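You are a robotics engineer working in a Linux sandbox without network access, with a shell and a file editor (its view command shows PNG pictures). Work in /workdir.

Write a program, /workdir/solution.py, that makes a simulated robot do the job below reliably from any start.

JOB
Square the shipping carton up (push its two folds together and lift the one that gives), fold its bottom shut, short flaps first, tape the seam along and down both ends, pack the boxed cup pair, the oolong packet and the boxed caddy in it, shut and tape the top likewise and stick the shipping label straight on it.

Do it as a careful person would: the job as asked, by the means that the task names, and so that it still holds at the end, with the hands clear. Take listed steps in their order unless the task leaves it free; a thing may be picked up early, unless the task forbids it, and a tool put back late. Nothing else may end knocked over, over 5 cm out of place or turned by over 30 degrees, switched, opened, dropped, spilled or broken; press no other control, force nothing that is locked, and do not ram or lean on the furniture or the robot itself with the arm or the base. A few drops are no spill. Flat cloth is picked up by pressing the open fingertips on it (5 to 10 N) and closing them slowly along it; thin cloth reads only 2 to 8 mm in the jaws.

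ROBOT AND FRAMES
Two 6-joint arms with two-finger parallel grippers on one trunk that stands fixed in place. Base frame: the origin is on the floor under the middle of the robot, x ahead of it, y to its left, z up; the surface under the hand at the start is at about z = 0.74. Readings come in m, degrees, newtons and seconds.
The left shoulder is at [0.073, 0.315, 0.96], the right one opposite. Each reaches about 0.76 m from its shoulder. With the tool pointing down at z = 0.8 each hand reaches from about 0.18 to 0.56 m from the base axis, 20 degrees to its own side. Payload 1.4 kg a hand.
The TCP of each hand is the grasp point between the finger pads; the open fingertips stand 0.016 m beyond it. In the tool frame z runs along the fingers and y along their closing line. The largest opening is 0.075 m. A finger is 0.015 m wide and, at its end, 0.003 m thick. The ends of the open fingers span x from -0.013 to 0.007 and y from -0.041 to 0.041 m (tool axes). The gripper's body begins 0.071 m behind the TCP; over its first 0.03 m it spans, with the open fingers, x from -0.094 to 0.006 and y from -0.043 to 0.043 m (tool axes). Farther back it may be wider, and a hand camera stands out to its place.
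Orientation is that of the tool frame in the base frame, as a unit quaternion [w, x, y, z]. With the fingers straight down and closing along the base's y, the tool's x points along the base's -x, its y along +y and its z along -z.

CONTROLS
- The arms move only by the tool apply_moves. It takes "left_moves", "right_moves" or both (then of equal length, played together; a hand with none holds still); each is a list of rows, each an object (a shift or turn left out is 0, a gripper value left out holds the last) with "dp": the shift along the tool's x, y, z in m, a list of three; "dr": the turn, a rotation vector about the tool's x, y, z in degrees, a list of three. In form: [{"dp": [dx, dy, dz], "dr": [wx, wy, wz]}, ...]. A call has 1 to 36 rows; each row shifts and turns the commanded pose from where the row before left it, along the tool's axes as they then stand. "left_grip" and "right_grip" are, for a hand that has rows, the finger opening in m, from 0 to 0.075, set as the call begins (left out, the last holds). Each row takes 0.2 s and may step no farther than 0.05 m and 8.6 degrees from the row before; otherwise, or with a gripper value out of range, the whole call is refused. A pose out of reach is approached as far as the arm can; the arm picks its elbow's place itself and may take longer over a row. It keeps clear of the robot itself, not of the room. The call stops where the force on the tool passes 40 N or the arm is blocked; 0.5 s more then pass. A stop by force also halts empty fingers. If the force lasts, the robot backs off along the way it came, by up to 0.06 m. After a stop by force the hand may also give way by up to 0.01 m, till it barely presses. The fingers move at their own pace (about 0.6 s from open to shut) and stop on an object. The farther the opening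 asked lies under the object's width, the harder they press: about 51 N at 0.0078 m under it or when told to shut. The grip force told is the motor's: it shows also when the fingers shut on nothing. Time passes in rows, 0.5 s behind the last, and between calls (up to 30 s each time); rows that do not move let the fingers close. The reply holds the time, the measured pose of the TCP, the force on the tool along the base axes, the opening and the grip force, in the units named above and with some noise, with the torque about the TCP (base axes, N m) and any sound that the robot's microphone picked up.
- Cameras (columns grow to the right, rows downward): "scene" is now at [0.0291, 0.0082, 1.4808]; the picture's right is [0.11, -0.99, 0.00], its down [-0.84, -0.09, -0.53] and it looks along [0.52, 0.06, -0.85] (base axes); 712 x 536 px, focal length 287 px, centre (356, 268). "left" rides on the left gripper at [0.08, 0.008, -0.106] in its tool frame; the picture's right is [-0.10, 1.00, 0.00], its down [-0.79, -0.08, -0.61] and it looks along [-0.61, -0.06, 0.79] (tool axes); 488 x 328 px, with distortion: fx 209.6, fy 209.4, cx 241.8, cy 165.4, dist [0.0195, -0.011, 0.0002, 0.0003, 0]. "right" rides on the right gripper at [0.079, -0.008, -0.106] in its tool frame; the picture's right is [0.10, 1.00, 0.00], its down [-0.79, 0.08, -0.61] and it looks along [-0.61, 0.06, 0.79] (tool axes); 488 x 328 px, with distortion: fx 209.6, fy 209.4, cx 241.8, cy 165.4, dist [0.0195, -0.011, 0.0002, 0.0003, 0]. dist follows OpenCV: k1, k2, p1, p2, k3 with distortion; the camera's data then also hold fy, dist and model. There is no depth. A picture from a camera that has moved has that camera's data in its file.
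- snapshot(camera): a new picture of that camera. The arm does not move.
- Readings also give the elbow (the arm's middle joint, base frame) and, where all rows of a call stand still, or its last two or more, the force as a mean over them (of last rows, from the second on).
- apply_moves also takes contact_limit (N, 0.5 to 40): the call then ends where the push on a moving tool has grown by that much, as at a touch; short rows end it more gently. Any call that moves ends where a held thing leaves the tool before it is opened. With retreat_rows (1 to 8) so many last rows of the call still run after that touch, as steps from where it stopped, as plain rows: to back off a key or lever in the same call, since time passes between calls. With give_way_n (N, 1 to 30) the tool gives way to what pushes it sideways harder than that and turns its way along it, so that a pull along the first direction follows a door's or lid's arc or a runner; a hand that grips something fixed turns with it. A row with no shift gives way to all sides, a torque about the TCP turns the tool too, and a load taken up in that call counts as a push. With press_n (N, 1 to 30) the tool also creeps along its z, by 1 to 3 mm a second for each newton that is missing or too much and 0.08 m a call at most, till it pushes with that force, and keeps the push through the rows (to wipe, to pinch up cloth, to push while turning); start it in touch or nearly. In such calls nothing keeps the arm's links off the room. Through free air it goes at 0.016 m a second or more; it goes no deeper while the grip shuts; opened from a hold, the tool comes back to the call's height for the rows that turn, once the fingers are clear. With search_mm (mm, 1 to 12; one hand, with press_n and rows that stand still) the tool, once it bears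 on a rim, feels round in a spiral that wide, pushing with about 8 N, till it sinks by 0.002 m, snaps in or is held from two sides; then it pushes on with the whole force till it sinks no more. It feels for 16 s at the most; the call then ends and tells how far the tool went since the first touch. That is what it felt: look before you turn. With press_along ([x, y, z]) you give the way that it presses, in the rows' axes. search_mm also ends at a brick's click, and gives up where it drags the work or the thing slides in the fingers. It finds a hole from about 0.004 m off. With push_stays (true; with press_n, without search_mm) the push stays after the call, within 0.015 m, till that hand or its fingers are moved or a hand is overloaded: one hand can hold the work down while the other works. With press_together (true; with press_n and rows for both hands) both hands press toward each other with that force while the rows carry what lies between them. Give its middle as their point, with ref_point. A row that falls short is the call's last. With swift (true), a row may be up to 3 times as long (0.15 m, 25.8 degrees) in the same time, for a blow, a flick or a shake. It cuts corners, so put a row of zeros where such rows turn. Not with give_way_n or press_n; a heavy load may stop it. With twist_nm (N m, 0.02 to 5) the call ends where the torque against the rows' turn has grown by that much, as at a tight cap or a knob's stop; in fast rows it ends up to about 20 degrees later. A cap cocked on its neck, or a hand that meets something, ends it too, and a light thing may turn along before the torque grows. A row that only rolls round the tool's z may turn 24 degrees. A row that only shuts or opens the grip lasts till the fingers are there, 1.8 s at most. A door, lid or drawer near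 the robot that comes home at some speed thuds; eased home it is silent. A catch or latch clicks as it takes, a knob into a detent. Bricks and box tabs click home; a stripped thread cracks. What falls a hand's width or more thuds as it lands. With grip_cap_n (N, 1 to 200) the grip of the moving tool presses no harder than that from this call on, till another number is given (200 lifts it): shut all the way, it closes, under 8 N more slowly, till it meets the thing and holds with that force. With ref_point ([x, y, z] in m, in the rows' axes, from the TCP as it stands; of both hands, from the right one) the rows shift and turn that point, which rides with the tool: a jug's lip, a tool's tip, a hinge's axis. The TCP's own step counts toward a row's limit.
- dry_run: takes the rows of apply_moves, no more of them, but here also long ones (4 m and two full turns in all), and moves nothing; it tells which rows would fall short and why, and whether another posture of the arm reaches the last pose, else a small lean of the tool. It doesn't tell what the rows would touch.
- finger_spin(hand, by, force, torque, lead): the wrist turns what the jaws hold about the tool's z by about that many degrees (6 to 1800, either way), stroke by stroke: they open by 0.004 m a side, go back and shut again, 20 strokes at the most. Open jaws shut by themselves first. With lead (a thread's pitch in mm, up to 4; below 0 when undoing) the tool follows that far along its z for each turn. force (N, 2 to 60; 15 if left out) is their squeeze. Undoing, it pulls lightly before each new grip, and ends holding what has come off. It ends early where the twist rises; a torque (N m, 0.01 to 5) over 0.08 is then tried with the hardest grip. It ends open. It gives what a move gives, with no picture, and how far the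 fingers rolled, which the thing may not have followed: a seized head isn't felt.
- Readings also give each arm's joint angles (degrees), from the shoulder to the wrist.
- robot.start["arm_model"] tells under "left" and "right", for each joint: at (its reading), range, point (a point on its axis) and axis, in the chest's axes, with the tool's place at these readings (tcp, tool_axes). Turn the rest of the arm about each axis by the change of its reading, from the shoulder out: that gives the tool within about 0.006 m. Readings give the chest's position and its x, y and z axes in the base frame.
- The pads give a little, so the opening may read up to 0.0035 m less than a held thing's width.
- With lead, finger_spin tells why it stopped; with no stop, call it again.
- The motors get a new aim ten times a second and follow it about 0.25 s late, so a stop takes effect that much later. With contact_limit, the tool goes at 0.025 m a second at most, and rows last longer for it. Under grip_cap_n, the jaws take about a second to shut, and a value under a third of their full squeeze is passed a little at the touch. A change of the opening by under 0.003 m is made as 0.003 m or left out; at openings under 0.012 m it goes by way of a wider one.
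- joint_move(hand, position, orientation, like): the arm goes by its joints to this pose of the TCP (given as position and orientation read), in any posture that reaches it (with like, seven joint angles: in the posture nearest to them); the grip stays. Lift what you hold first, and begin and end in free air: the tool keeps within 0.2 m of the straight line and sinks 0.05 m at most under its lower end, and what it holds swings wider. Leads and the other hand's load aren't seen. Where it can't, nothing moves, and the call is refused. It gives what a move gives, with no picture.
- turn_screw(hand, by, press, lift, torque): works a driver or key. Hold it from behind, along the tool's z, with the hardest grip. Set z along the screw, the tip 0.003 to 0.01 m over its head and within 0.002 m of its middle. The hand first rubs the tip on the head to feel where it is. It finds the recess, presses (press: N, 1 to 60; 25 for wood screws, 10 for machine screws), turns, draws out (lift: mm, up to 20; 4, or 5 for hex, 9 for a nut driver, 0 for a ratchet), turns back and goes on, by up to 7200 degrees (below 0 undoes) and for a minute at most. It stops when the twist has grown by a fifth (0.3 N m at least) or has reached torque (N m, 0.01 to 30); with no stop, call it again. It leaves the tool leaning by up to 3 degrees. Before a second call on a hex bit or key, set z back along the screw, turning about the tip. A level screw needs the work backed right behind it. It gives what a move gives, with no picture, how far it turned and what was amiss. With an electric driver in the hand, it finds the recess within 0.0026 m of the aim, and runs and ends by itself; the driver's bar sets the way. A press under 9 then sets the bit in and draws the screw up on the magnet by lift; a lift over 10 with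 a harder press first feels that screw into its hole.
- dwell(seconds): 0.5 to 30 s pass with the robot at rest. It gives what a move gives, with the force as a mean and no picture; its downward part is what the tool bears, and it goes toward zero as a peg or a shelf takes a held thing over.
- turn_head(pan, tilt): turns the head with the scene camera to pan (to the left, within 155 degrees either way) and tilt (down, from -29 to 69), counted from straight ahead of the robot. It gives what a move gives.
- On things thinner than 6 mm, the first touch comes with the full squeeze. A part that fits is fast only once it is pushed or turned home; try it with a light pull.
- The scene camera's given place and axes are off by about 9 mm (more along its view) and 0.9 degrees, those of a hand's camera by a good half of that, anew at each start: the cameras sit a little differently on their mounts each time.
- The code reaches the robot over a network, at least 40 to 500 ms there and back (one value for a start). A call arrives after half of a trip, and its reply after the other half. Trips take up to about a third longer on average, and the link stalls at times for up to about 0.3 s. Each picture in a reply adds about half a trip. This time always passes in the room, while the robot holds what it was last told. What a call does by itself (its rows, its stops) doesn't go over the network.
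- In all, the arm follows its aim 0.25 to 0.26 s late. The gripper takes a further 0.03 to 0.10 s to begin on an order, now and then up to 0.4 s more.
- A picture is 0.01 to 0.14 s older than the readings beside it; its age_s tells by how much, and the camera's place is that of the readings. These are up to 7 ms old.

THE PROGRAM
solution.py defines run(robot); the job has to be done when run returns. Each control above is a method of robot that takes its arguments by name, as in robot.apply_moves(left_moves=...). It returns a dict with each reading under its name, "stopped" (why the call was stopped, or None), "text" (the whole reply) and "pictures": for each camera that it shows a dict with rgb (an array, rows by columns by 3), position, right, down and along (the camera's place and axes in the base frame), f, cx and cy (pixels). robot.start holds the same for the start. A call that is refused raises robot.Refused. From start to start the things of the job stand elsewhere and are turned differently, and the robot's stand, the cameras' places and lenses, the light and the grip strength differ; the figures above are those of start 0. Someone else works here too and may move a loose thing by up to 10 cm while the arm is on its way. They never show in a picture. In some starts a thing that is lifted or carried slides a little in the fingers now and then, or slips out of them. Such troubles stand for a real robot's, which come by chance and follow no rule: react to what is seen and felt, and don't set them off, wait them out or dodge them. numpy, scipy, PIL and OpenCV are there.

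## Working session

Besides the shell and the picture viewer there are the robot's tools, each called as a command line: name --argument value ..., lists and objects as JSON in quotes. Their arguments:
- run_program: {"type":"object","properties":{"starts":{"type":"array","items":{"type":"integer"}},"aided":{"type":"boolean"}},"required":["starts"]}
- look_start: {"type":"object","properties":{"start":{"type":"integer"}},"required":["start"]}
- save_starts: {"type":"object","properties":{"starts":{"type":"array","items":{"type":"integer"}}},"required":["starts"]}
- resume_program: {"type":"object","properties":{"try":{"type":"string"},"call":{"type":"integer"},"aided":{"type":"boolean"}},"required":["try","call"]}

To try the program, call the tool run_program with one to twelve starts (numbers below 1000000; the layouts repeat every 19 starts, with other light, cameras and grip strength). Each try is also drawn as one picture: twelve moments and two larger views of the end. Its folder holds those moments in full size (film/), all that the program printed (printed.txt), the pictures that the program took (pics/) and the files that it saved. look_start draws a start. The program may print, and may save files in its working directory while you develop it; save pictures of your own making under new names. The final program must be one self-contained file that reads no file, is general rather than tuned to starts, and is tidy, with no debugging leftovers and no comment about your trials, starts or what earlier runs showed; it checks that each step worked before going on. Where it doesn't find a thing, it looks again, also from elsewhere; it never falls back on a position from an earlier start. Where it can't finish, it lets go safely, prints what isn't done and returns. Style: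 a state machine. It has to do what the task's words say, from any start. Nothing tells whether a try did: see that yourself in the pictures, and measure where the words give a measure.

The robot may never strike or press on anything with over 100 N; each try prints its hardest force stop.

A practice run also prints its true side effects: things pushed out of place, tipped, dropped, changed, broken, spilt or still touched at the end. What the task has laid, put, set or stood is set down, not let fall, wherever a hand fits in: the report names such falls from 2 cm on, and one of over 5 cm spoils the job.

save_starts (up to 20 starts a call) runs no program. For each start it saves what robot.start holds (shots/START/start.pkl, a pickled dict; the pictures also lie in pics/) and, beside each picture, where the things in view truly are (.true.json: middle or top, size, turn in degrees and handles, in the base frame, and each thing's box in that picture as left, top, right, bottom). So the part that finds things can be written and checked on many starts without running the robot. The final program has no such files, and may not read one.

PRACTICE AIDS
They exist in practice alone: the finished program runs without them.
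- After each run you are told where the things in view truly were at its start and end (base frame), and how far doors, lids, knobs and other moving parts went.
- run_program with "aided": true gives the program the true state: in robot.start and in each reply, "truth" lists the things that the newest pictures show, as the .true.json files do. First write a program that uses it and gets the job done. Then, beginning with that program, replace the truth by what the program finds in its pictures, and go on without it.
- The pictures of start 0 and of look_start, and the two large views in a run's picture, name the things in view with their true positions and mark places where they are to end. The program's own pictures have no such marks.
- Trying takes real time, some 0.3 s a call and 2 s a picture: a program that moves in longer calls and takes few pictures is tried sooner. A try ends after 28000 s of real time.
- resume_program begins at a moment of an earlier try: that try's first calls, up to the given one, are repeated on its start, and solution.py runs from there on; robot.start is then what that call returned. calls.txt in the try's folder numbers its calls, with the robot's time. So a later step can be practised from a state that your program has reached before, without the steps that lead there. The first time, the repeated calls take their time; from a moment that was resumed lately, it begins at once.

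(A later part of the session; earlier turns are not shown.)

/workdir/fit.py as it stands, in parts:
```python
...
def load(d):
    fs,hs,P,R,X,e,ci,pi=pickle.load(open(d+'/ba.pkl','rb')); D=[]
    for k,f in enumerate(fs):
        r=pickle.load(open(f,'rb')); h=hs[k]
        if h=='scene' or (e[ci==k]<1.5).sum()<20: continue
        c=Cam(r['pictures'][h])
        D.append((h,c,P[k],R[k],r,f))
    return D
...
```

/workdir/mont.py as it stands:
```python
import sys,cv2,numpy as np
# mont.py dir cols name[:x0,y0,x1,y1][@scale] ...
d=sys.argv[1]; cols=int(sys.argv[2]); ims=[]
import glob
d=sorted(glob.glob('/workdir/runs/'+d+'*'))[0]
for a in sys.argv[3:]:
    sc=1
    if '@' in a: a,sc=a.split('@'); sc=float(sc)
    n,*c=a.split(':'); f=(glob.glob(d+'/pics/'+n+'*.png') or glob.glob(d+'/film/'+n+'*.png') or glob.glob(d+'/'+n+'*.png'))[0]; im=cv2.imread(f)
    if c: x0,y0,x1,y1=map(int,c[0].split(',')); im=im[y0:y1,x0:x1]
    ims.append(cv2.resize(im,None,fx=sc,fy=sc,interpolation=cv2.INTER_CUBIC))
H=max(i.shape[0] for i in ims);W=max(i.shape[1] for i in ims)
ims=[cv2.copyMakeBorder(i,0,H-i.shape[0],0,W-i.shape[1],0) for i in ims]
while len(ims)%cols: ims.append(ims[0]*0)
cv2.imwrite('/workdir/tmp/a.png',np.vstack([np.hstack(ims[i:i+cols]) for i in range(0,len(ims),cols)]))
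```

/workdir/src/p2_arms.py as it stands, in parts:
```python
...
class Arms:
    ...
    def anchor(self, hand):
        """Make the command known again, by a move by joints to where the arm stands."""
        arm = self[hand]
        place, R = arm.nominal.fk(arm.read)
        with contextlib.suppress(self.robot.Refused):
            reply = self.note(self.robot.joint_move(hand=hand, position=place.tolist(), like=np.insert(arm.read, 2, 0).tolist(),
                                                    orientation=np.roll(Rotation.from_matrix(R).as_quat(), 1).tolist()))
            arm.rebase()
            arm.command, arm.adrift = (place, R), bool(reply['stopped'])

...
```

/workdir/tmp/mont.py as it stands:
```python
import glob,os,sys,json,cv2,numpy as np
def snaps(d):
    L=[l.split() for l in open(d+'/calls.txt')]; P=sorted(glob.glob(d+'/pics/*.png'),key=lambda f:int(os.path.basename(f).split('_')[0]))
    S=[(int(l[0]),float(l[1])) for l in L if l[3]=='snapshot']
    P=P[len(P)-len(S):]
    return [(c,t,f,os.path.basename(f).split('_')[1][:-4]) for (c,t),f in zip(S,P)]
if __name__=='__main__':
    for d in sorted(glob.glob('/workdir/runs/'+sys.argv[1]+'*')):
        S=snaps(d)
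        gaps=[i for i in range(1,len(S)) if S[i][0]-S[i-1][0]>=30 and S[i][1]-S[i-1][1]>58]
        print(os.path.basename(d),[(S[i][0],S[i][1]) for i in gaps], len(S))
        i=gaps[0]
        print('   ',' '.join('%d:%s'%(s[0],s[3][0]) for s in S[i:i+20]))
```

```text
truly, parts that move: shipping carton back bottom flap turns from 90 (shut) to 0 (open) degrees: 0 at the start, -1.3 to 90.3 on the way, 90 at the end; shipping carton back wall turns from 90 (shut) to 0 (open) degrees: 178 at the start, 45 to 178 on the way, 90 at the end; shipping carton front bottom flap turns from 90 (shut) to 0 (open) degrees: 0 at the start, -0.8 to 90.4 on the way, 90 at the end; shipping carton left bottom flap turns from 90 (shut) to 0 (open) degrees: 0 at the start, 0 to 106 on the way, 89.7 at the end; shipping carton left wall turns from 90 (shut) to 0 (open) degrees: 2 at the start, 2 to 135 on the way, 90 at the end; shipping carton left top flap turns from 90 (shut) to 0 (open) degrees: 0 at the start, 0 to 101.4 on the way, 89.8 at the end; shipping carton back top flap turns from 90 (shut) to 0 (open) degrees: 0 at the start, -0.1 to 90.4 on the way, 90.1 at the end; shipping carton front top flap turns from 90 (shut) to 0 (open) degrees: 0 at the start, -4.6 to 90.4 on the way, 90.1 at the end
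the carton is packed, taped and labelled

start 1044: the program ran to its end; ended at 1624 s after 800 calls; force stops 0; side effects: none; picture: runs/112_start1044/film.png
truly, at the start (base frame, m): shipping carton middle [0.379, 0.051, 0.742], turned -82.0 degrees; boxed cup pair middle [0.408, 0.253, 0.759], turned -29.0 degrees; shipping carton inside top [0.337, 0.046, 0.813], turned -82.0 degrees; oolong packet middle [0.518, 0.371, 0.757], turned 176.0 degrees; boxed caddy middle [0.375, 0.407, 0.76], turned -20.0 degrees; shipping label middle [0.578, -0.335, 0.815], turned -90.0 degrees; shipping carton back bottom flap middle [0.314, -0.098, 0.751], turned to 0.0 degrees (shut 90.0, open 0.0); shipping carton front bottom flap middle [0.296, 0.04, 0.742], turned to 0.0 degrees (shut 90.0, open 0.0); shipping carton left bottom flap middle [0.296, 0.071, 0.748], turned to 0.0 degrees (shut 90.0, open 0.0); shipping carton back wall middle [0.398, -0.087, 0.751], turned to 178.0 degrees (shut 90.0, open 0.0); shipping carton left wall middle [0.375, 0.081, 0.748], turned to 2.0 degrees (shut 90.0, open 0.0); shipping carton back top flap middle [0.481, -0.076, 0.751], turned to 0.0 degrees (shut 90.0, open 0.0); red tape gun middle [0.381, -0.252, 0.769], turned 1.0 degrees; shipping carton left top flap middle [0.454, 0.092, 0.748], turned to 0.0 degrees (shut 90.0, open 0.0); shipping carton front top flap middle [0.462, 0.062, 0.742], turned to 0.0 degrees (shut 90.0, open 0.0); millstone lid middle [0.295, 0.51, 0.752], turned 90.0 degrees
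truly, at the end (base frame, m): shipping carton middle [0.463, -0.045, 0.79], turned -85.0 degrees; shipping label middle [0.355, -0.055, 0.84], turned 5.0 degrees; tasting cup middle [0.19, -0.5, 0.754], turned 90.0 degrees; tasting cup middle [0.27, -0.5, 0.754], turned 90.0 degrees; millstone lid middle [0.295, 0.51, 0.752], turned 90.0 degrees; tasting cup middle [0.19, -0.58, 0.754], turned 90.0 degrees; tasting cup middle [0.35, -0.5, 0.754], turned 90.0 degrees; tasting cup middle [0.27, -0.58, 0.754], turned 90.0 degrees; infuser basket middle [0.285, 0.6, 0.758], turned 90.0 degrees; millstone bowl middle [0.425, 0.524, 0.771], turned -30.0 degrees; tasting cup middle [0.35, -0.58, 0.754], turned 90.0 degrees; red tape gun middle [0.385, -0.252, 0.769], turned 1.0 degrees; little teapot middle [0.439, -0.543, 0.765], turned -82.0 degrees; shipping carton right wall middle [0.4, -0.152, 0.79], turned to 89.9 degrees (shut 90.0, open 0.0); shipping carton right top flap middle [0.397, -0.117, 0.834], turned to 89.8 degrees (shut 90.0, open 0.0); parts holder middle [0.285, 0.725, 0.757], turned -90.0 degrees
truly, parts that move: shipping carton back bottom flap turns from 90 (shut) to 0 (open) degrees: 0 at the start, 0 to 90.3 on the way, 90 at the end; shipping carton front bottom flap turns from 90 (shut) to 0 (open) degrees: 0 at the start, 0 to 90.3 on the way, 90 at the end; shipping carton left bottom flap turns from 90 (shut) to 0 (open) degrees: 0 at the start, 0 to 105.9 on the way, 89.7 at the end; shipping carton back wall turns from 90 (shut) to 0 (open) degrees: 178 at the start, 45 to 178 on the way, 90.1 at the end; shipping carton left wall turns from 90 (shut) to 0 (open) degrees: 2 at the start, 2 to 135 on the way, 89.9 at the end; shipping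 carton back top flap turns from 90 (shut) to 0 (open) degrees: 0 at the start, 0 to 90.3 on the way, 90.2 at the end; shipping carton left top flap turns from 90 (shut) to 0 (open) degrees: 0 at the start, 0 to 101.3 on the way, 89.8 at the end; shipping carton front top flap turns from 90 (shut) to 0 (open) degrees: 0 at the start, -5.7 to 90.3 on the way, 90.1 at the end
packing: the boxed cup pair is not where it was
the carton is packed, taped and labelled

start 1045: the program ran to its end; ended at 1498 s after 789 calls; force stops 0; side effects: none; picture: runs/112_start1045/film.png
truly, at the start (base frame, m): shipping carton middle [0.422, 0.078, 0.742], turned -93.0 degrees; boxed cup pair middle [0.329, 0.247, 0.759], turned 157.0 degrees; shipping carton inside top [0.38, 0.08, 0.813], turned -93.0 degrees; oolong packet middle [0.51, 0.299, 0.757], turned -54.0 degrees; boxed caddy middle [0.57, 0.409, 0.76], turned 164.0 degrees; shipping label middle [0.629, -0.316, 0.815], turned -88.0 degrees; shipping carton back bottom flap middle [0.331, -0.058, 0.751], turned to 0.0 degrees (shut 90.0, open 0.0); shipping carton front bottom flap middle [0.338, 0.082, 0.742], turned to 0.0 degrees (shut 90.0, open 0.0); shipping carton back wall middle [0.415, -0.062, 0.751], turned to 178.0 degrees (shut 90.0, open 0.0); shipping carton left bottom flap middle [0.343, 0.112, 0.748], turned to 0.0 degrees (shut 90.0, open 0.0); shipping carton left wall middle [0.423, 0.108, 0.748], turned to 2.0 degrees (shut 90.0, open 0.0); millstone lid middle [0.345, 0.51, 0.752], turned 90.0 degrees; shipping carton back top flap middle [0.499, -0.066, 0.751], turned to 0.0 degrees (shut 90.0, open 0.0); millstone bowl middle [0.475, 0.524, 0.771], turned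 -30.0 degrees; shipping carton front top flap middle [0.505, 0.074, 0.742], turned to 0.0 degrees (shut 90.0, open 0.0); shipping carton left top flap middle [0.503, 0.104, 0.748], turned to 0.0 degrees (shut 90.0, open 0.0)
truly, at the end (base frame, m): shipping carton middle [0.478, -0.01, 0.79], turned -84.0 degrees; shipping label middle [0.372, -0.025, 0.84], turned 7.0 degrees; tasting cup middle [0.24, -0.5, 0.754], turned 90.0 degrees; tasting cup middle [0.32, -0.5, 0.754], turned 90.0 degrees; tasting cup middle [0.24, -0.58, 0.754], turned 90.0 degrees; millstone lid middle [0.345, 0.51, 0.752], turned 90.0 degrees; tasting cup middle [0.32, -0.58, 0.754], turned 90.0 degrees; tasting cup middle [0.4, -0.5, 0.754], turned 90.0 degrees; infuser basket middle [0.335, 0.6, 0.758], turned 90.0 degrees; red tape gun middle [0.425, -0.276, 0.769], turned 3.0 degrees; tasting cup middle [0.4, -0.58, 0.754], turned 90.0 degrees; millstone bowl middle [0.475, 0.524, 0.771], turned -30.0 degrees; little teapot middle [0.489, -0.544, 0.765], turned -82.0 degrees; shipping carton right wall middle [0.418, -0.119, 0.79], turned to 89.9 degrees (shut 90.0, open 0.0); shipping carton right top flap middle [0.414, -0.084, 0.834], turned to 89.8 degrees (shut 90.0, open 0.0); shipping carton left wall middle [0.395, 0.083, 0.79], turned to 89.9 degrees (shut 90.0, open 0.0)
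truly, parts that move: shipping carton back bottom flap turns from 90 (shut) to 0 (open) degrees: 0 at the start, 0 to 90.3 on the way, 90 at the end; shipping carton front bottom flap turns from 90 (shut) to 0 (open) degrees: 0 at the start, 0 to 90.3 on the way, 90 at the end; shipping carton back wall turns from 90 (shut) to 0 (open) degrees: 178 at the start, 45 to 178 on the way, 90.1 at the end; shipping carton left bottom flap turns from 90 (shut) to 0 (open) degrees: 0 at the start, 0 to 105.7 on the way, 89.7 at the end; shipping carton left wall turns from 90 (shut) to 0 (open) degrees: 2 at the start, 2 to 135 on the way, 89.9 at the end; shipping carton back top flap turns from 90 (shut) to 0 (open) degrees: 0 at the start, 0 to 90.3 on the way, 90.1 at the end; shipping carton front top flap turns from 90 (shut) to 0 (open) degrees: 0 at the start, -6.3 to 90.4 on the way, 90.1 at the end; shipping carton left top flap turns from 90 (shut) to 0 (open) degrees: 0 at the start, 0 to 101.3 on the way, 89.8 at the end
packing: the boxed cup pair is not where it was
the carton is packed, taped and labelled

start 1046: the program ran to its end; ended at 1346 s after 773 calls; force stops 0; side effects: none; picture: runs/112_start1046/film.png
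truly, at the start (base frame, m): shipping carton middle [0.427, -0.006, 0.742], turned -76.0 degrees; boxed cup pair middle [0.467, 0.31, 0.759], turned 175.0 degrees; shipping carton inside top [0.386, -0.016, 0.813], turned -76.0 degrees; oolong packet middle [0.515, 0.208, 0.757], turned 43.0 degrees; boxed caddy middle [0.577, 0.317, 0.76], turned 152.0 degrees; shipping carton back bottom flap middle [0.379, -0.162, 0.751], turned to 0.0 degrees (shut 90.0, open 0.0); shipping carton front bottom flap middle [0.346, -0.026, 0.742], turned to 0.0 degrees (shut 90.0, open 0.0); shipping carton left bottom flap middle [0.342, 0.004, 0.748], turned to 0.0 degrees (shut 90.0, open 0.0); shipping carton back wall middle [0.461, -0.142, 0.751], turned to 178.0 degrees (shut 90.0, open 0.0); shipping carton left wall middle [0.42, 0.023, 0.748], turned to 2.0 degrees (shut 90.0, open 0.0); infuser basket middle [0.385, 0.55, 0.758], turned 90.0 degrees; shipping carton back top flap middle [0.542, -0.122, 0.751], turned to 0.0 degrees (shut 90.0, open 0.0); millstone lid middle [0.395, 0.46, 0.752], turned 90.0 degrees; crank handle middle [0.385, 0.629, 0.77], turned 90.0 degrees; shipping carton front top flap middle [0.508, 0.014, 0.742], turned to 0.0 degrees (shut 90.0, open 0.0); shipping carton left top flap middle [0.497, 0.042, 0.748], turned to 0.0 degrees (shut 90.0, open 0.0)
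truly, at the end (base frame, m): shipping carton middle [0.513, -0.093, 0.79], turned -84.0 degrees; shipping label middle [0.409, -0.096, 0.84], turned 5.0 degrees; tasting cup middle [0.29, -0.55, 0.754], turned 90.0 degrees; tasting cup middle [0.37, -0.55, 0.754], turned 90.0 degrees; millstone lid middle [0.395, 0.46, 0.752], turned 90.0 degrees; tasting cup middle [0.29, -0.63, 0.754], turned 90.0 degrees; infuser basket middle [0.385, 0.55, 0.758], turned 90.0 degrees; tasting cup middle [0.37, -0.63, 0.754], turned 90.0 degrees; tasting cup middle [0.45, -0.55, 0.754], turned 90.0 degrees; red tape gun middle [0.481, -0.342, 0.769], turned -1.0 degrees; shipping carton right top flap middle [0.448, -0.165, 0.834], turned to 89.8 degrees (shut 90.0, open 0.0); shipping carton right wall middle [0.452, -0.201, 0.79], turned to 90.0 degrees (shut 90.0, open 0.0); shipping carton back top flap middle [0.406, -0.103, 0.838], turned to 90.1 degrees (shut 90.0, open 0.0); shipping carton back wall middle [0.37, -0.107, 0.79], turned to 90.0 degrees (shut 90.0, open 0.0); tasting cup middle [0.45, -0.63, 0.754], turned 90.0 degrees; millstone bowl middle [0.526, 0.476, 0.771], turned -27.0 degrees
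truly, parts that move: shipping carton back bottom flap turns from 90 (shut) to 0 (open) degrees: 0 at the start, 0 to 90.3 on the way, 90 at the end; shipping carton front bottom flap turns from 90 (shut) to 0 (open) degrees: 0 at the start, 0 to 90.3 on the way, 90 at the end; shipping carton left bottom flap turns from 90 (shut) to 0 (open) degrees: 0 at the start, 0 to 106 on the way, 89.7 at the end; shipping carton back wall turns from 90 (shut) to 0 (open) degrees: 178 at the start, 45 to 178 on the way, 90 at the end; shipping carton left wall turns from 90 (shut) to 0 (open) degrees: 2 at the start, 2 to 135 on the way, 90 at the end; shipping carton back top flap turns from 90 (shut) to 0 (open) degrees: 0 at the start, 0 to 90.3 on the way, 90.1 at the end; shipping carton front top flap turns from 90 (shut) to 0 (open) degrees: 0 at the start, -4.1 to 90.3 on the way, 90.1 at the end; shipping carton left top flap turns from 90 (shut) to 0 (open) degrees: 0 at the start, 0 to 101.3 on the way, 89.8 at the end
the carton is packed, taped and labelled
```

```bash
cd /workdir; python3 - <<'E'
import sys; sys.path.insert(0,'/workdir/tmp')
from mont import *
S=snaps('/workdir/runs/112_start1031')
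print(' '.join('%d:%s'%(s[0],s[3][0]) for s in S if 480<s[0]<760))
E
sed -n 452,560p src/p9_job.py; sed -n 125,205p src/p7_plan.py
```

```text
483:l 485:s 487:s 488:l 500:s 502:s 503:l 509:s 511:l 513:s 514:s 516:s 517:l 526:s 528:s 529:l 542:s 544:l 546:s 547:s 549:s 550:l 559:s 561:s 562:l 575:s 577:l 579:s 580:s 582:s 583:l 592:s 594:s 595:l 608:s 610:l 612:s 613:s 615:s 616:l 625:s 627:s 628:l 641:s 643:l 645:s 646:s 648:s 649:l 658:s 660:s 661:l 674:s 676:l 678:s 679:s 681:s 682:l 691:s 693:s 694:l 707:s 709:l 711:s 712:s 714:s 715:l 727:s 729:s 730:l 743:s 745:l 747:s 748:s 750:s 751:l
            raise Setback('tape is missing on ' + ' and '.join(bare))
        self.carton.taped += 1

    # ---- packing

    def slot(self, name, site):
        """The pose of the hand that sets a good down in the carton."""
        y, z, azimuth, tilt, aside = PACKING[name]
        return on(site, (vec(0, y + aside, TABLE + 2 * Carton.BOARD + z + GOODS[name][1][2] + .005), pointing(azimuth, tilt)))

    def over_slot(self, name, pose):
        """That pose lifted till the good is above the flaps, and tilted if the arm needs it."""
        lifted = raised(pose, 2 * Carton.WALL + Carton.FLAP + .01 - PACKING[name][1])
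        return self.arms['left'].nearest(lambda tilt, _: on(lifted, (np.zeros(3), Ry(tilt))), (2, 0), need=4)

    def packing(self, site):
        carton = self.carton.at(carton_pose(site, 3))
        yield from ({'left': raised(self.slot(name, site), .12)} for name in GOODS)
        for name in GOODS:
            yield carton
            yield {'left': raised(self.slot(name, site), .005)}
        yield from ({'left': self.over_slot(name, self.slot(name, site))} for name in GOODS)
        name = list(GOODS)[len(self.packed)]
        yield max(.3, self.plan.packing_grip(name, self.bench.room('carton', *GOODS) + carton.boxes())[1])

    def pack(self):
        yaws = (-10, 0, -20, -30)
        while self.turns < 3:
            self.roll(*((lambda site: self.gripping(site, 2), (0, 10, -10)) if self.turns < 2 else (self.packing, yaws)))
        for name in list(GOODS)[len(self.packed):]:
            if name in self.lost and self.fallen_in(name) and not self.fetch(name):
                continue
            for enough in (.3, .3, .2, 0):
                self.prepare(self.packing, yaws)
                grip, ease = self.plan.packing_grip(name)
                if ease >= enough and not self.bench.things[name].toppled:
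                    break
                self.move_aside(name, self.packing_space())
            else:
                raise Setback(f'there is no room to take the {name}')
            self.pack_good(name, grip)
        return 'fold_top'

    def packing_space(self):
        return self.plan.judge(self.packing(self.site), self.bench.room('carton', *GOODS))[1]

    def contents(self):
        return [good.at(on(self.site, good.pose)) for good in self.packed.values()]

    def count_in(self, name):
        """Note a good as packed, with its place in the carton."""
        good = self.bench.things[name]
        self.packed[name], self.bench.things[name] = good.at(on(inverse(self.site), good.pose)), None

    def pack_good(self, name, grip):
        arms = self.arms
        self.take('left', name, grip)

        def place():
            return on(self.slot(name, self.site), inverse(grip))

        def tool(lift):
            return raised(on(place(), self.held['left'][1]), lift)

        top = self.over_slot(name, tool(0))
        self.travel({'left': top})
        self.check_hold('left')
        self.see('carton', self.views('left'))
        arms.move('left', tool(.035))
        arms.settle('left')
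        pose = tool(.005)
        arms.move('left', pose, step=.005)
        self.let_go('left', place())
        arms.move('left', grip=min(.075, arms['left'].width + .012), rows=3)
        arms.move('left', raised(pose, .1), top)
        view = self.eyes.look('left')
        coloured, visible = overlap(self.bench.things[name], view, [self.carton.near_side(view)])
        if coloured < .45 or visible < .1:
            self.lost.add(name)
            raise Mishap(f'the {name} is not in its place')
        self.count_in(name)

    def fallen_in(self, name):
        """Whether a lost good is seen inside the carton."""
        self.park()
        self.see('carton', self.views())
        self.travel({'left': self.over_slot(name, self.slot(name, self.site))}, {'left': .075})
        view, best = self.eyes.look('left'), None
        for level in [TABLE + 2 * Carton.BOARD] + [below.pose[0][2] + below.half[2] for below in self.contents()]:
            good = find_good(name, view, [self.carton.near_side(view)], level)
            if good is None or (abs(on(inverse(self.site), good.pose)[0][:2]) > (Carton.V, Carton.U)).any():
                continue
            core = placed(good.pose, good.dots() * (.8, .8, .6, 0))
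            if all(Room(other.boxes()).gap(core) > 0 for other in self.contents()) and (not best or good.match > best.match):
                best = self.bench.things[name] = good
        return best is not None

    def fetch(self, name):
        """Lift a fallen good out of the carton, to pack it anew.  False if the hand does not fit in and the good may stay."""
        good = self.bench.things[name]
        grip, ease = self.plan.inner_grip(name, self.contents())
        if ease > -.3:
            place = self.plan.parking(good, grip, self.packing_space())
            self.take('left', name, grip)
            self.lost.discard(name)
            self.put('left', place)
            return True
        if good.pose[0][2] + good.half[2] > self.deck()[0][2] - Carton.BOARD:
            raise Setback(f'the {name} has fallen into the carton and stands out of it')
    def inner_grip(self, name, contents):
        """A grip on a good that lies in the carton beside other contents, and its ease."""
        good = self.bench.things[name]
        grips = [(.002 * abs(tilt) + .008 * abs(skew) + 4 * abs(aside), from_above(good, turn + skew, tilt, aside, .005))
                 for turn in good.grip_turns for skew in range(-16, 17, 8) for tilt in range(-25, 16, 5)
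                 for aside in vec(-.4, 0, .4) * good.half[:2].max()]
        return self.grip('left', name, grips, room=self.bench.room(name) + [b for other in contents for b in other.boxes()])

    def parking(self, good, grip, keep_free):
        """A place to which a grip can bring a good, if possible one from which it can be packed."""
        room, dots, packing = self.bench.room(good.name), good.dots(), packing_grips(good)

        def needs(F):
            body = placed(F, dots)
            yield self.footing(body) - .3
            yield body + (0, 0, 0, .004)
            yield from ({'left': raised(on(F, grip), lift)} for lift in (0, .06))
            yield Room(good.at(F).boxes()).gap(keep_free) / .03
            yield max(.6, *(self.judge([{'left': raised(on(F, g), lift)} for lift in (0, .06)], room, .075)[0] for g in packing))

        options = [(.6 * math.hypot(x - .33, y - .55), frame(x, y, yaw, TABLE + good.half[2])) for x in np.arange(.24, .6, .02)
                   for y in np.arange(.04, .6, .02) for yaw in range(0, 360, 30)]
        place, ease = self.choose(options, needs, room, .075)
        if ease < 0:
            raise Cramped(f'there is no room to set the {good.name} down')
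        return place

    def dragging(self, name, keep_free):
        """The hand's direction and the shift by which a good can be drawn to where it is easy to grip, or None for the shift."""
        good, room = self.bench.things[name], self.bench.room(name)
        dots, grips, best = good.dots(), plain_grips(good, False), (.1, None, None)
        start = min(room.gap(placed(good.pose, dots)), BODY.gap(placed(good.pose, dots)))

        def touching(R, pose):
            return [{'left': on_top(good.at(pose), R, lift)} for lift in (0, .03)]

        def needs(shift):
            F = shifted(good.pose, shift)
            yield self.footing(placed(F, dots))
            for between in blend(good.pose, F, 4):
                yield (room.gap(placed(between, dots)) - min(start - .008, .004)) / .015
            yield from touching(R, F)
            yield self.choose(grips, lambda grip: [{'left': raised(on(F, grip), lift)} for lift in (0, .06)], room, .075)[1]
            yield max(.7, Room(good.at(F).boxes()).gap(keep_free) / .03)

        shifts = [(3 * math.hypot(x, y), vec(x, y, 0)) for x in np.arange(-.14, .13, .02) for y in np.arange(-.12, .13, .02)
                  if math.hypot(x, y) > .025]
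        for azimuths in ((-20, 0, 20, 40), (-100, -80, -60, -40), (60, 80, 100)):
            R, ease = self.choose([(.004 * tilt, pointing(azimuth, tilt)) for azimuth in azimuths for tilt in range(0, 51, 10)],
                                  lambda R: touching(R, good.pose), room, 0)
            if ease > best[0]:
                shift, further = self.choose(shifts, needs, room, 0)
                best = max(best, (min(ease, further), R, shift), key=lambda option: option[0])
            if best[0] > .6:
                break
        return best[1:]

    def gun_rests(self):
        """Places out of the carton's way where the gun can be taken by the taping grip, best first, each with its ease."""
        gun = self.bench.things['tape gun']
        (grip, _), dots = self.plain_grip('right', 'tape gun'), gun.dots()

        def needs(F):
            yield self.footing(on(F, frame(-.115, .045, 0))[0][None]) - (.5 if F is gun.pose else 1)
            for g in (TAPING_GRIP,) if F is gun.pose else (TAPING_GRIP, grip):
                yield from ({'right': raised(on(F, g), lift)} for lift in (0, .07))
            if F is not gun.pose:
                yield placed(F, dots)
                yield (self.bench.clutter_distance(placed(F, dots)).min() - .015) / .015

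        def cost(F):
            return 5 * (placed(F, dots)[:, :2] @ (.6, 1)).max() + .25 * (F is not gun.pose)

        groups = [[on(frame(x, y, yaw, gun.pose[0][2]), frame(*-TAPING_GRIP[0][:2], 0)) for x in np.arange(.26, .5, .015)
                   for y in np.arange(-.42, -.15, .01)] for yaw in range(-85, -35, 7)]
        room = self.bench.room('tape gun')
        rests = [self.choose([(cost(F), F) for F in group], needs, room, .05) for group in groups + [[gun.pose]]]
        rests += [self.choose([(.1 * cost(F), F) for F in group], lambda F: itertools.chain([.2], needs(F)), room, .05)
                  for group in groups]
        return sorted([(F, ease) for F, ease in rests if ease > -.1], key=lambda rest: cost(rest[0]) - rest[1])
```

View /workdir/runs/112_start1031/film.png

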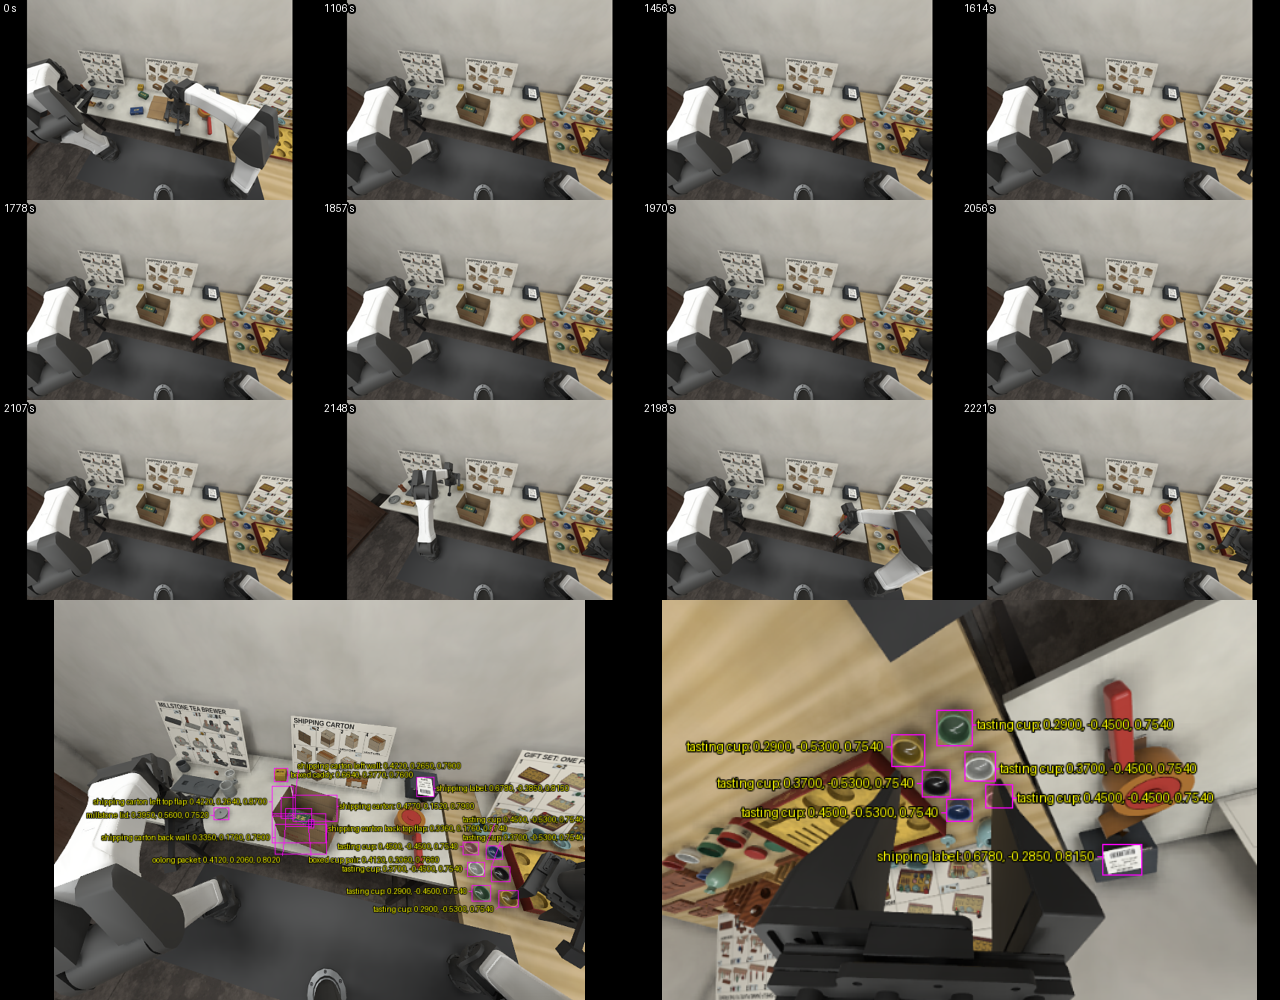

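```bash
cd /workdir && python3 - <<'E'
import sys; sys.path.insert(0,'/workdir/tmp')
from mont import *
S=snaps('/workdir/runs/112_start1031')
D={s[0]:s for s in S}
ims=[]
for c in (483,488,503,511,517,529,544,550):
    im=cv2.imread(D[c][2]); cv2.putText(im,str(c),(4,20),0,.7,(0,0,255),2); ims.append(cv2.resize(im,None,fx=.8,fy=.8))
    j=json.load(open(D[c][2][:-3]+'json')); print(c,j['position'],j['along'])
r=[np.hstack(ims[:4]),np.hstack(ims[4:])]
sc=[]
for c in (485,502,513,514,516,528,549,561):
    im=cv2.resize(cv2.imread(D[c][2])[170:290,240:370],None,fx=1.5,fy=1.5,interpolation=cv2.INTER_CUBIC); cv2.putText(im,str(c),(4,20),0,.6,(0,0,255),2); sc.append(im)
r.append(np.hstack(sc))
W=max(x.shape[1] for x in r)
cv2.imwrite('/workdir/tmp/a.png',np.vstack([cv2.copyMakeBorder(x,0,0,0,W-x.shape[1],0) for x in r]))
E
sed -n 476,552p runs/112_start1031/calls.txt | awk '{printf "%s:%s:%s ", $1, $2, substr($4,1,4)}'; grep -n "class Good" -A62 src/p4_things.py; grep -n "^GOODS" -A4 src/p*; grep -n "def from_above" -A12 src/p6_poses.py
```

```text
483 [0.4339, 0.2728, 1.0848] [-0.1844, -0.4455, -0.8761]
488 [0.529, 0.4289, 0.8168] [0.9192, -0.3848, -0.0834]
503 [0.483, 0.3724, 0.8754] [0.9273, 0.1624, -0.3372]
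511 [0.3927, 0.0515, 1.0907] [0.0331, 0.4179, -0.908]
517 [0.5303, 0.4303, 0.8171] [0.9175, -0.3889, -0.0827]
529 [0.4834, 0.3744, 0.876] [0.9295, 0.1516, -0.3364]
544 [0.3926, 0.0524, 1.0889] [0.0282, 0.4202, -0.907]
550 [0.5293, 0.4307, 0.8167] [0.9195, -0.385, -0.0795]
476:1051.8:snap 477:1052.5:snap 478:1055.7:appl 479:1057.0:appl 480:1059.6:appl 481:1061.6:appl 482:1065.3:appl 483:1065.8:snap 484:1071.5:appl 485:1071.9:snap 486:1080.2:appl 487:1080.6:snap 488:1081.2:snap 489:1082.9:appl 490:1084.2:appl 491:1086.2:appl 492:1088.0:appl 493:1090.1:appl 494:1091.9:appl 495:1095.4:appl 496:1097.3:appl 497:1098.5:join 498:1099.6:join 499:1105.2:appl 500:1105.6:snap 501:1112.6:appl 502:1113.0:snap 503:1113.6:snap 504:1115.4:appl 505:1117.5:appl 506:1119.0:appl 507:1121.2:appl 508:1126.7:appl 509:1127.2:snap 510:1132.5:appl 511:1132.9:snap 512:1138.1:appl 513:1138.5:snap 514:1139.2:snap 515:1147.2:appl 516:1147.6:snap 517:1148.2:snap 518:1149.7:appl 519:1151.0:appl 520:1152.9:appl 521:1154.7:appl 522:1156.2:appl 523:1159.7:appl 524:1161.7:appl 525:1167.2:appl 526:1167.7:snap 527:1174.7:appl 528:1175.0:snap 529:1175.6:snap 530:1177.1:appl 531:1178.5:appl 532:1180.9:appl 533:1182.2:appl 534:1188.9:appl 535:1190.7:appl 536:1192.2:appl 537:1193.7:appl 538:1195.8:appl 539:1197.4:appl 540:1199.5:appl 541:1205.4:appl 542:1205.8:snap 543:1211.0:appl 544:1211.4:snap 545:1216.5:appl 546:1217.0:snap 547:1217.7:snap 548:1225.8:appl 549:1226.2:snap 550:1226.8:snap 551:1228.4:appl 552:1229.9:appl 303:class Good(Thing):
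304-    def __init__(self, name, foot, yaw, posture=POSTURES[0]):
305-        self.posture, self.half = posture, vec(*GOODS[name][1])[posture] / 2
306-        super().__init__(name, GOODS[name][0], frame(*foot[:2], yaw, foot[2] + self.half[2]), [cuboid(-self.half, self.half)])
307-
308-    @property
309-    def toppled(self):
310-        return self.posture[2] != 2
311-
312-    @property
313-    def grip_turns(self):
314-        """The headings of the hand, against its own, at which it fits between the fingers."""
315-        return range(0, 360, 90 if self.half[0] == self.half[1] else 180)
316-
317-    def tipping(self):
318-        """The toppled good laid flat, and in that one's frame its own pose when it is tipped beyond its balance."""
319-        flat, (_, thin, high) = Good(self.name, np.zeros(3), 0), self.half
320-        edge = on(frame(0, 0, 90 * self.posture[0]), (vec(0, -high, -thin), Rx(-50)))
321-        return flat, shifted(edge, edge[1] @ (0, -thin, high))
322-
323-    def variants(self):
324-        foot = self.pose[0] - (0, 0, self.half[2])
325-        return [Good(self.name, foot, self.yaw + turn, posture) for posture in POSTURES for turn in (0, 90)]
326-
327-
328-def find_good(name, view, others, floor=TABLE):
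329-    """Looks for a good, which is taken to lie flat unless the view shows otherwise."""
330-    tint, (length, width, height) = GOODS[name]
331-    places = [((*middle[:2], floor), angle) for middle, extent, _, angle
332-              in patches(view, tint, floor + height / 2, .3 * length * width, others) if extent < 2 * length + .02]
333-    for postures, need in ((POSTURES[:1], .8), (POSTURES[1:], .85), (POSTURES[:1], .55)):
334-        guesses = [Good(name, foot, angle + turn, posture) for foot, angle in places for posture in postures
335-                   for turn in (0, -30, 30, 90)]
336-        if found := best_of(guesses, [view], others, need):
337-            return found
338-    return None
339-
340-
341-class Gun(Thing):
342-    """The tape gun.  Its frame is at the roller, with x away from the handle and z along the roller."""
343-    HEIGHT = .029
344-    ROLL, HANDLE = drum(-.104, .0595, .053, -.0255, .0255), cuboid((-.294, .023, -.0155), (-.165, .043, .0155))
345-
346-    def __init__(self, pose):
347-        super().__init__('tape gun', 'gun', pose, [self.ROLL, self.HANDLE])
348-
349-    def boxes(self):
350-        roll = [box(on(self.pose, frame(-.104, .0595, a)), (-.046, -.027, -.026), (.046, .027, .026)) for a in (0, 60, 120)]
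351-        return roll + [super().boxes()[1], box(self.pose, (-.165, -.008, -.029), (.012, .03, .026)),
352-                       box(self.pose, (-.21, 0, -.029), (-.1, .08, -.024))]
353-
354-
355-def find_gun(view, others):
356-    guesses = []
357-    for roll, across, _, _ in patches(view, 'red', TABLE + 2 * Gun.HEIGHT, .002, others):
358-        for handle, length, _, _ in patches(view, 'red', TABLE + .04, .001, others):
359-            if across < .1 and .06 < length < .16 and .08 < np.linalg.norm(roll - handle) < .18:
360-                R = Rz(heading(roll - handle) - heading(Gun.ROLL.mean(0) - Gun.HANDLE.mean(0)))
361-                guesses.append(Gun((vec(*(roll - R @ Gun.ROLL.mean(0))[:2], TABLE + Gun.HEIGHT), R)))
362-    return best_of(guesses, [view], others)
363-
364-
365-def tape_marks(views, F, rows):
src/p4_things.py:298:GOODS = {'boxed cup pair': ('blue', (.104, .054, .038)), 'oolong packet': ('green', (.088, .05, .034)),
src/p4_things.py-299-         'boxed caddy': ('yellow', (.054, .054, .04))}
src/p4_things.py-300-POSTURES = [0, 1, 2], [0, 2, 1], [1, 2, 0]     # the edges along x, y and z of a good that lies flat, on its side, on its end
src/p4_things.py-301-
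src/p4_things.py-302-
123:def from_above(good, turn, tilt, aside=0., rise=.002):
124-    """A grip on a good, in its frame; it may be set aside toward the camera."""
125-    return vec(-aside * cos(turn), -aside * sin(turn), good.half[2] + rise), pointing(turn, tilt)
126-
127-
128-def on_top(good, R, lift=0.):
129-    """The shut fingertips on the middle of a good."""
130-    return tips(good.pose[0] + (0, 0, good.half[2] + lift), R)
131-
132-
133-def pinching(azimuth, pitch):
134-    """Fingers that close up and down, with the camera on their left."""
135-    return Rz(azimuth) @ Ry(pitch) @ vec([0, 0, 1], [1, 0, 0], [0, 1, 0])
```

View /workdir/tmp/a.png

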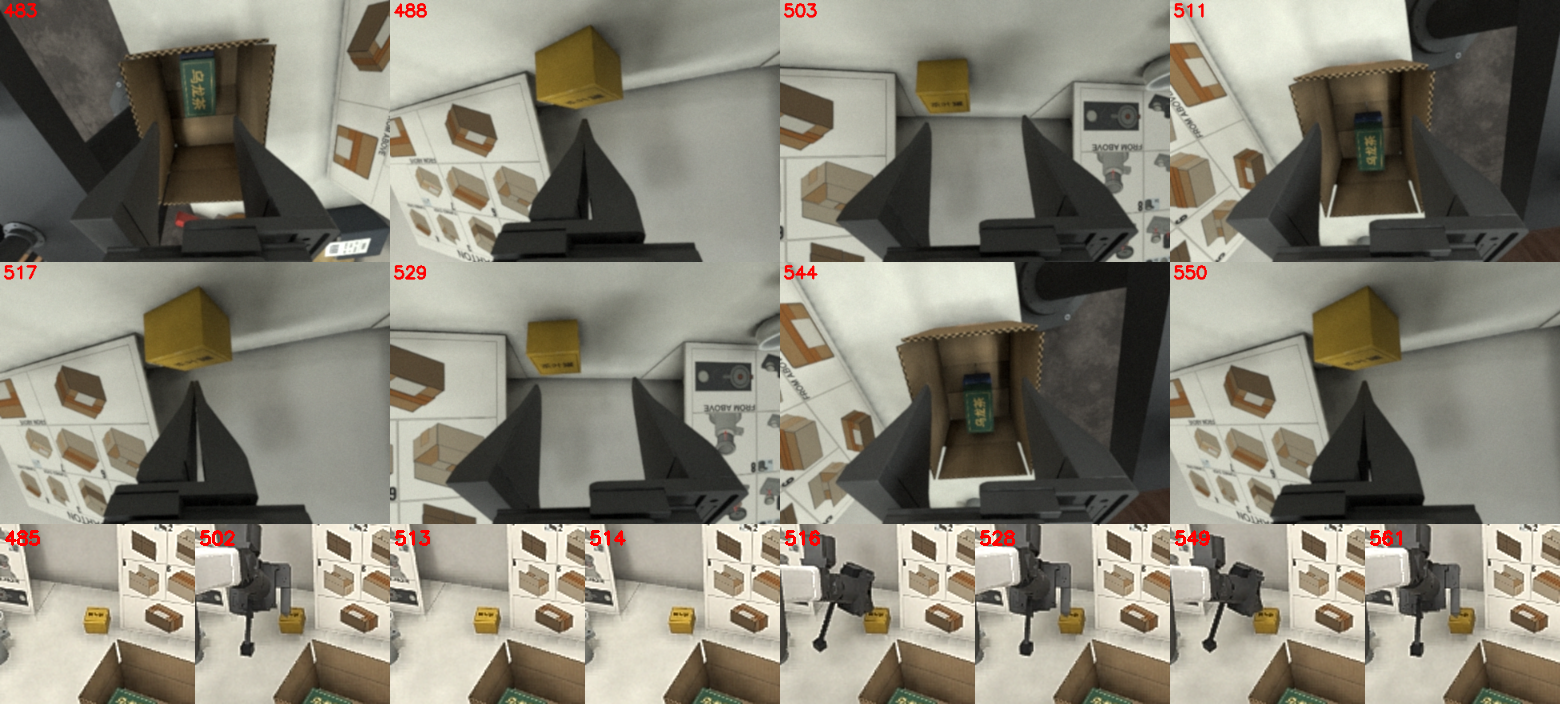

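```bash
cd /workdir && sed -n 5,62p src/p3_calib.py; sed -n 188,273p src/p3_calib.py; cat $(ls runs/112_start1031/pics/*left.json | sed -n 5p); ls runs/112_start1031/pics | sort -n | head -8; sed -n 1,8p runs/112_start1031/calls.txt
```

```text
def camera_pose(picture):
    u, _, vt = np.linalg.svd(np.column_stack([picture['right'], picture['down'], picture['along']]))
    return vec(*picture['position']), u @ vt


def looking(eye, target, roll=0, lift=18):
    """The pose of a hand's camera that has the target so many degrees from its axis, away from the fingers."""
    d = unit(target - eye)
    right = unit(np.cross((0, 0, 1), d))
    return eye, np.column_stack([right, np.cross(d, right), d]) @ Rz(roll) @ Rx(-lift)


class View:
    """A picture with the pose and lens of its camera."""

    def __init__(self, name, picture, pose, white):
        self.name, self.rgb, self.pose, self.white = name, picture['rgb'], pose, white
        self.focal, self.centre = vec(picture['f'], picture.get('fy', picture['f'])), vec(picture['cx'], picture['cy'])
        self.k1, self.k2 = picture.get('dist', (0, 0))[:2]
        self.hidden, self.tints = None, {}

    def stretch(self, x):
        r2 = np.minimum((x * x).sum(-1, keepdims=True), 3)
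        return 1 + r2 * (self.k1 + self.k2 * r2)

    def depth(self, points):
        return (points - self.pose[0]) @ self.pose[1][:, 2]

    def pixels(self, points):
        c = (points - self.pose[0]) @ self.pose[1]
        x = c[..., :2] / np.maximum(c[..., 2:], .01)
        return x * self.stretch(x) * self.focal + self.centre

    def plane(self, pixels):
        """Where the rays of pixels pass the plane 1 m before the camera, in its axes."""
        x = (pixels - self.centre) / self.focal
        x = x / self.stretch(x / self.stretch(x))
        return np.concatenate([x, np.ones_like(x[..., :1])], -1)

    def at_height(self, pixels, z):
        d = self.plane(pixels) @ self.pose[1].T
        return self.pose[0] + d * (z - self.pose[0][2]) / d[..., 2:]

    def cover(self, solids):
        """The pixels that convex solids, given by their corners, cover."""
        mask = np.zeros(self.rgb.shape[:2], np.uint8)
        for corners in solids:
            corners = corners[self.depth(corners) > .015]
            if len(corners) > 2:
                hull = cv2.convexHull(np.round(np.clip(self.pixels(corners), -3000, 3000) * 8).astype(np.int32))
                cv2.fillConvexPoly(mask, hull, 1, shift=3)
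        return mask > 0

    def sample(self, image, pixels):
        grid = pixels.reshape(len(pixels), -1, 2).astype(np.float32)
        return cv2.remap(image, grid, None, cv2.INTER_LINEAR, borderMode=cv2.BORDER_REPLICATE).reshape(
            pixels.shape[:-1] + image.shape[2:])

def nudged(pose, x):
    """A pose shifted by x[:3] mm and turned by x[3:] degrees."""
    return on(pose, (x[:3] / 1000, rotmat(x[3:6])))


class Eyes:
    """Takes pictures with corrected camera poses and colours, and marks what the robot itself hides."""

    AROUND = vec(*[unit(d) for d in itertools.product((-1, 0, 1), repeat=3) if any(d)])

    def __init__(self, robot, arms):
        self.robot, self.arms = robot, arms
        pictures = robot.start['pictures']
        self.given = {h: on(inverse(arms[h].fk(arms[h].read)), camera_pose(pictures[h])) for h in HANDS}
        self.mount = dict(self.given)          # the pose of each hand's camera in its tool frame
        self.head = camera_pose(pictures['scene'])
        self.white = {name: np.ones(3) for name in pictures}

    def look(self, name='scene'):
        picture, arms = self.robot.snapshot(camera=name)['pictures'][name], self.arms
        if name in HANDS:
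            arms[name].read = arms[name].nominal.ik(on(camera_pose(picture), inverse(self.given[name])))[0]
        view = View(name, picture, on(arms[name].pose, self.mount[name]) if name in HANDS else self.head, self.white[name])
        solids = [corners(PLATE)]
        for h in HANDS:
            groups = arms[h].ball_groups(arms[h].q, arms[h].width)
            groups += [np.vstack([groups[2][1], groups[3][-1]])]
            for group in groups[3:6] if h == name else groups:
                radii = group[:, None, 3:] + (.002 if h == name else .005)
                solids.append((group[:, None, :3] + radii * self.AROUND).reshape(-1, 3))
        view.hidden = view.cover(solids)
        return view

    def calibrate(self, count=12):
        """Find the faults of joints and cameras from pictures of the bench.  Gives the views and the points seen."""
        arms, focus = self.arms, .6 * unit(self.head[1][:, 2] * (1, 1, 0)) + (0, 0, .83)
        fence, shots = near_zone(focus), []
        arms.travel({h: arms[h].fk(REST) for h in HANDS}, fence, {h: 0 for h in HANDS})
        views = [self.look()]
        for h in HANDS:
            for pose in calibration_poses(arms[h], self.mount[h], focus, count):
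                with contextlib.suppress(Setback):
                    arms.travel({h: pose}, fence)
                    views.append(self.look(h))
                    shots.append((h, arms[h].q, arms[h].lead.copy()))
            arms.park(fence, [h])
        return views, self.solve(views, shots)

    def solve(self, views, shots):
        def poses_of(x):
            fault, chance = dict(zip(HANDS, x[6:48].reshape(2, 21))), x[48:].reshape(-1, 6)
            return [nudged(self.head, x)] + [
                shifted(on(self.arms[h].fk(q + fault[h][:6] - fault[h][6:12] * lead + extra),
                           nudged(self.mount[h], fault[h][12:18])), fault[h][18:] / 1000)
                for (h, q, lead), extra in zip(shots, chance)]

        # for each arm: joint offsets, backlash, the camera's mount and the shoulder's place
        arm_spread = (.7, .5, .5, 3, 3, 3, .05, .04, .04, .08, .08, .08, 3.5, 3.5, 4.5, .4, .4, .4, 10, 5, 4)
        spread = np.r_[9, 9, 11, 1, .8, .8, arm_spread * 2, (.08, .08, .08, .15, .15, .15) * len(shots)]
        sightings = tracks(views)
        if len(sightings[0]) < 300:
            raise Setback('the cameras see too little to calibrate by')
        x, points, off = adjust(views, sightings, poses_of, spread)
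        if np.median(off) > .8:
            raise Setback('the calibration does not fit the pictures')
        for name in self.white:
            rgb = np.vstack([v.rgb[~v.hidden][::7] for v in views if v.name == name]).astype(float)
            rgb = rgb[(rgb.min(1) > np.percentile(rgb.min(1), 55)) & (rgb.max(1) < 250)]
            self.white[name] = np.median(rgb / rgb[:, 1:2], axis=0) * np.median(rgb[:, 1])
        for view, pose in zip(views, poses_of(x)):
            view.pose, view.white = pose, self.white[view.name]
        self.head = views[0].pose
        for h, fault in zip(HANDS, x[6:48].reshape(2, 21)):
            arm, self.mount[h] = self.arms[h], nudged(self.mount[h], fault[12:18])
            arm.offset, arm.backlash = arm.offset + fault[:6], arm.backlash + fault[6:12]
            arm.base, arm.limits = shifted(arm.base, fault[18:] / 1000), LIMITS + arm.offset[:, None]
            arm.aim = arm.pose
        return points[np.bincount(sightings[1], off < 1) >= 4]

    def reframe(self, F, views):
        """Move everything that is known about the robot, and some views, by F."""
        self.head = on(F, self.head)
        for view in views:
            view.pose = on(F, view.pose)
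        for h in HANDS:
            self.arms[h].base, self.arms[h].aim = on(F, self.arms[h].base), on(F, self.arms[h].aim)
{"position": [0.2729, 0.1328, 0.9425], "right": [-0.218, 0.1856, -0.9581], "down": [-0.0339, 0.9797, 0.1976], "along": [0.9754, 0.0756, -0.2072], "f": 209.6, "cx": 241.8, "cy": 165.4, "fy": 209.4, "dist": [0.0195, -0.011, 0.0002, 0.0003, 0], "model": "radial", "age_s": 0.03}000_left.json
000_left.png
000_right.json
000_right.png
000_scene.json
000_scene.png
003_scene.json
003_scene.png
1 6.8 s apply_moves
2 7.2 s snapshot
3 12.7 s apply_moves
4 13.2 s snapshot
5 17.8 s apply_moves
6 18.3 s snapshot
7 22.6 s apply_moves
8 23.1 s snapshot
```

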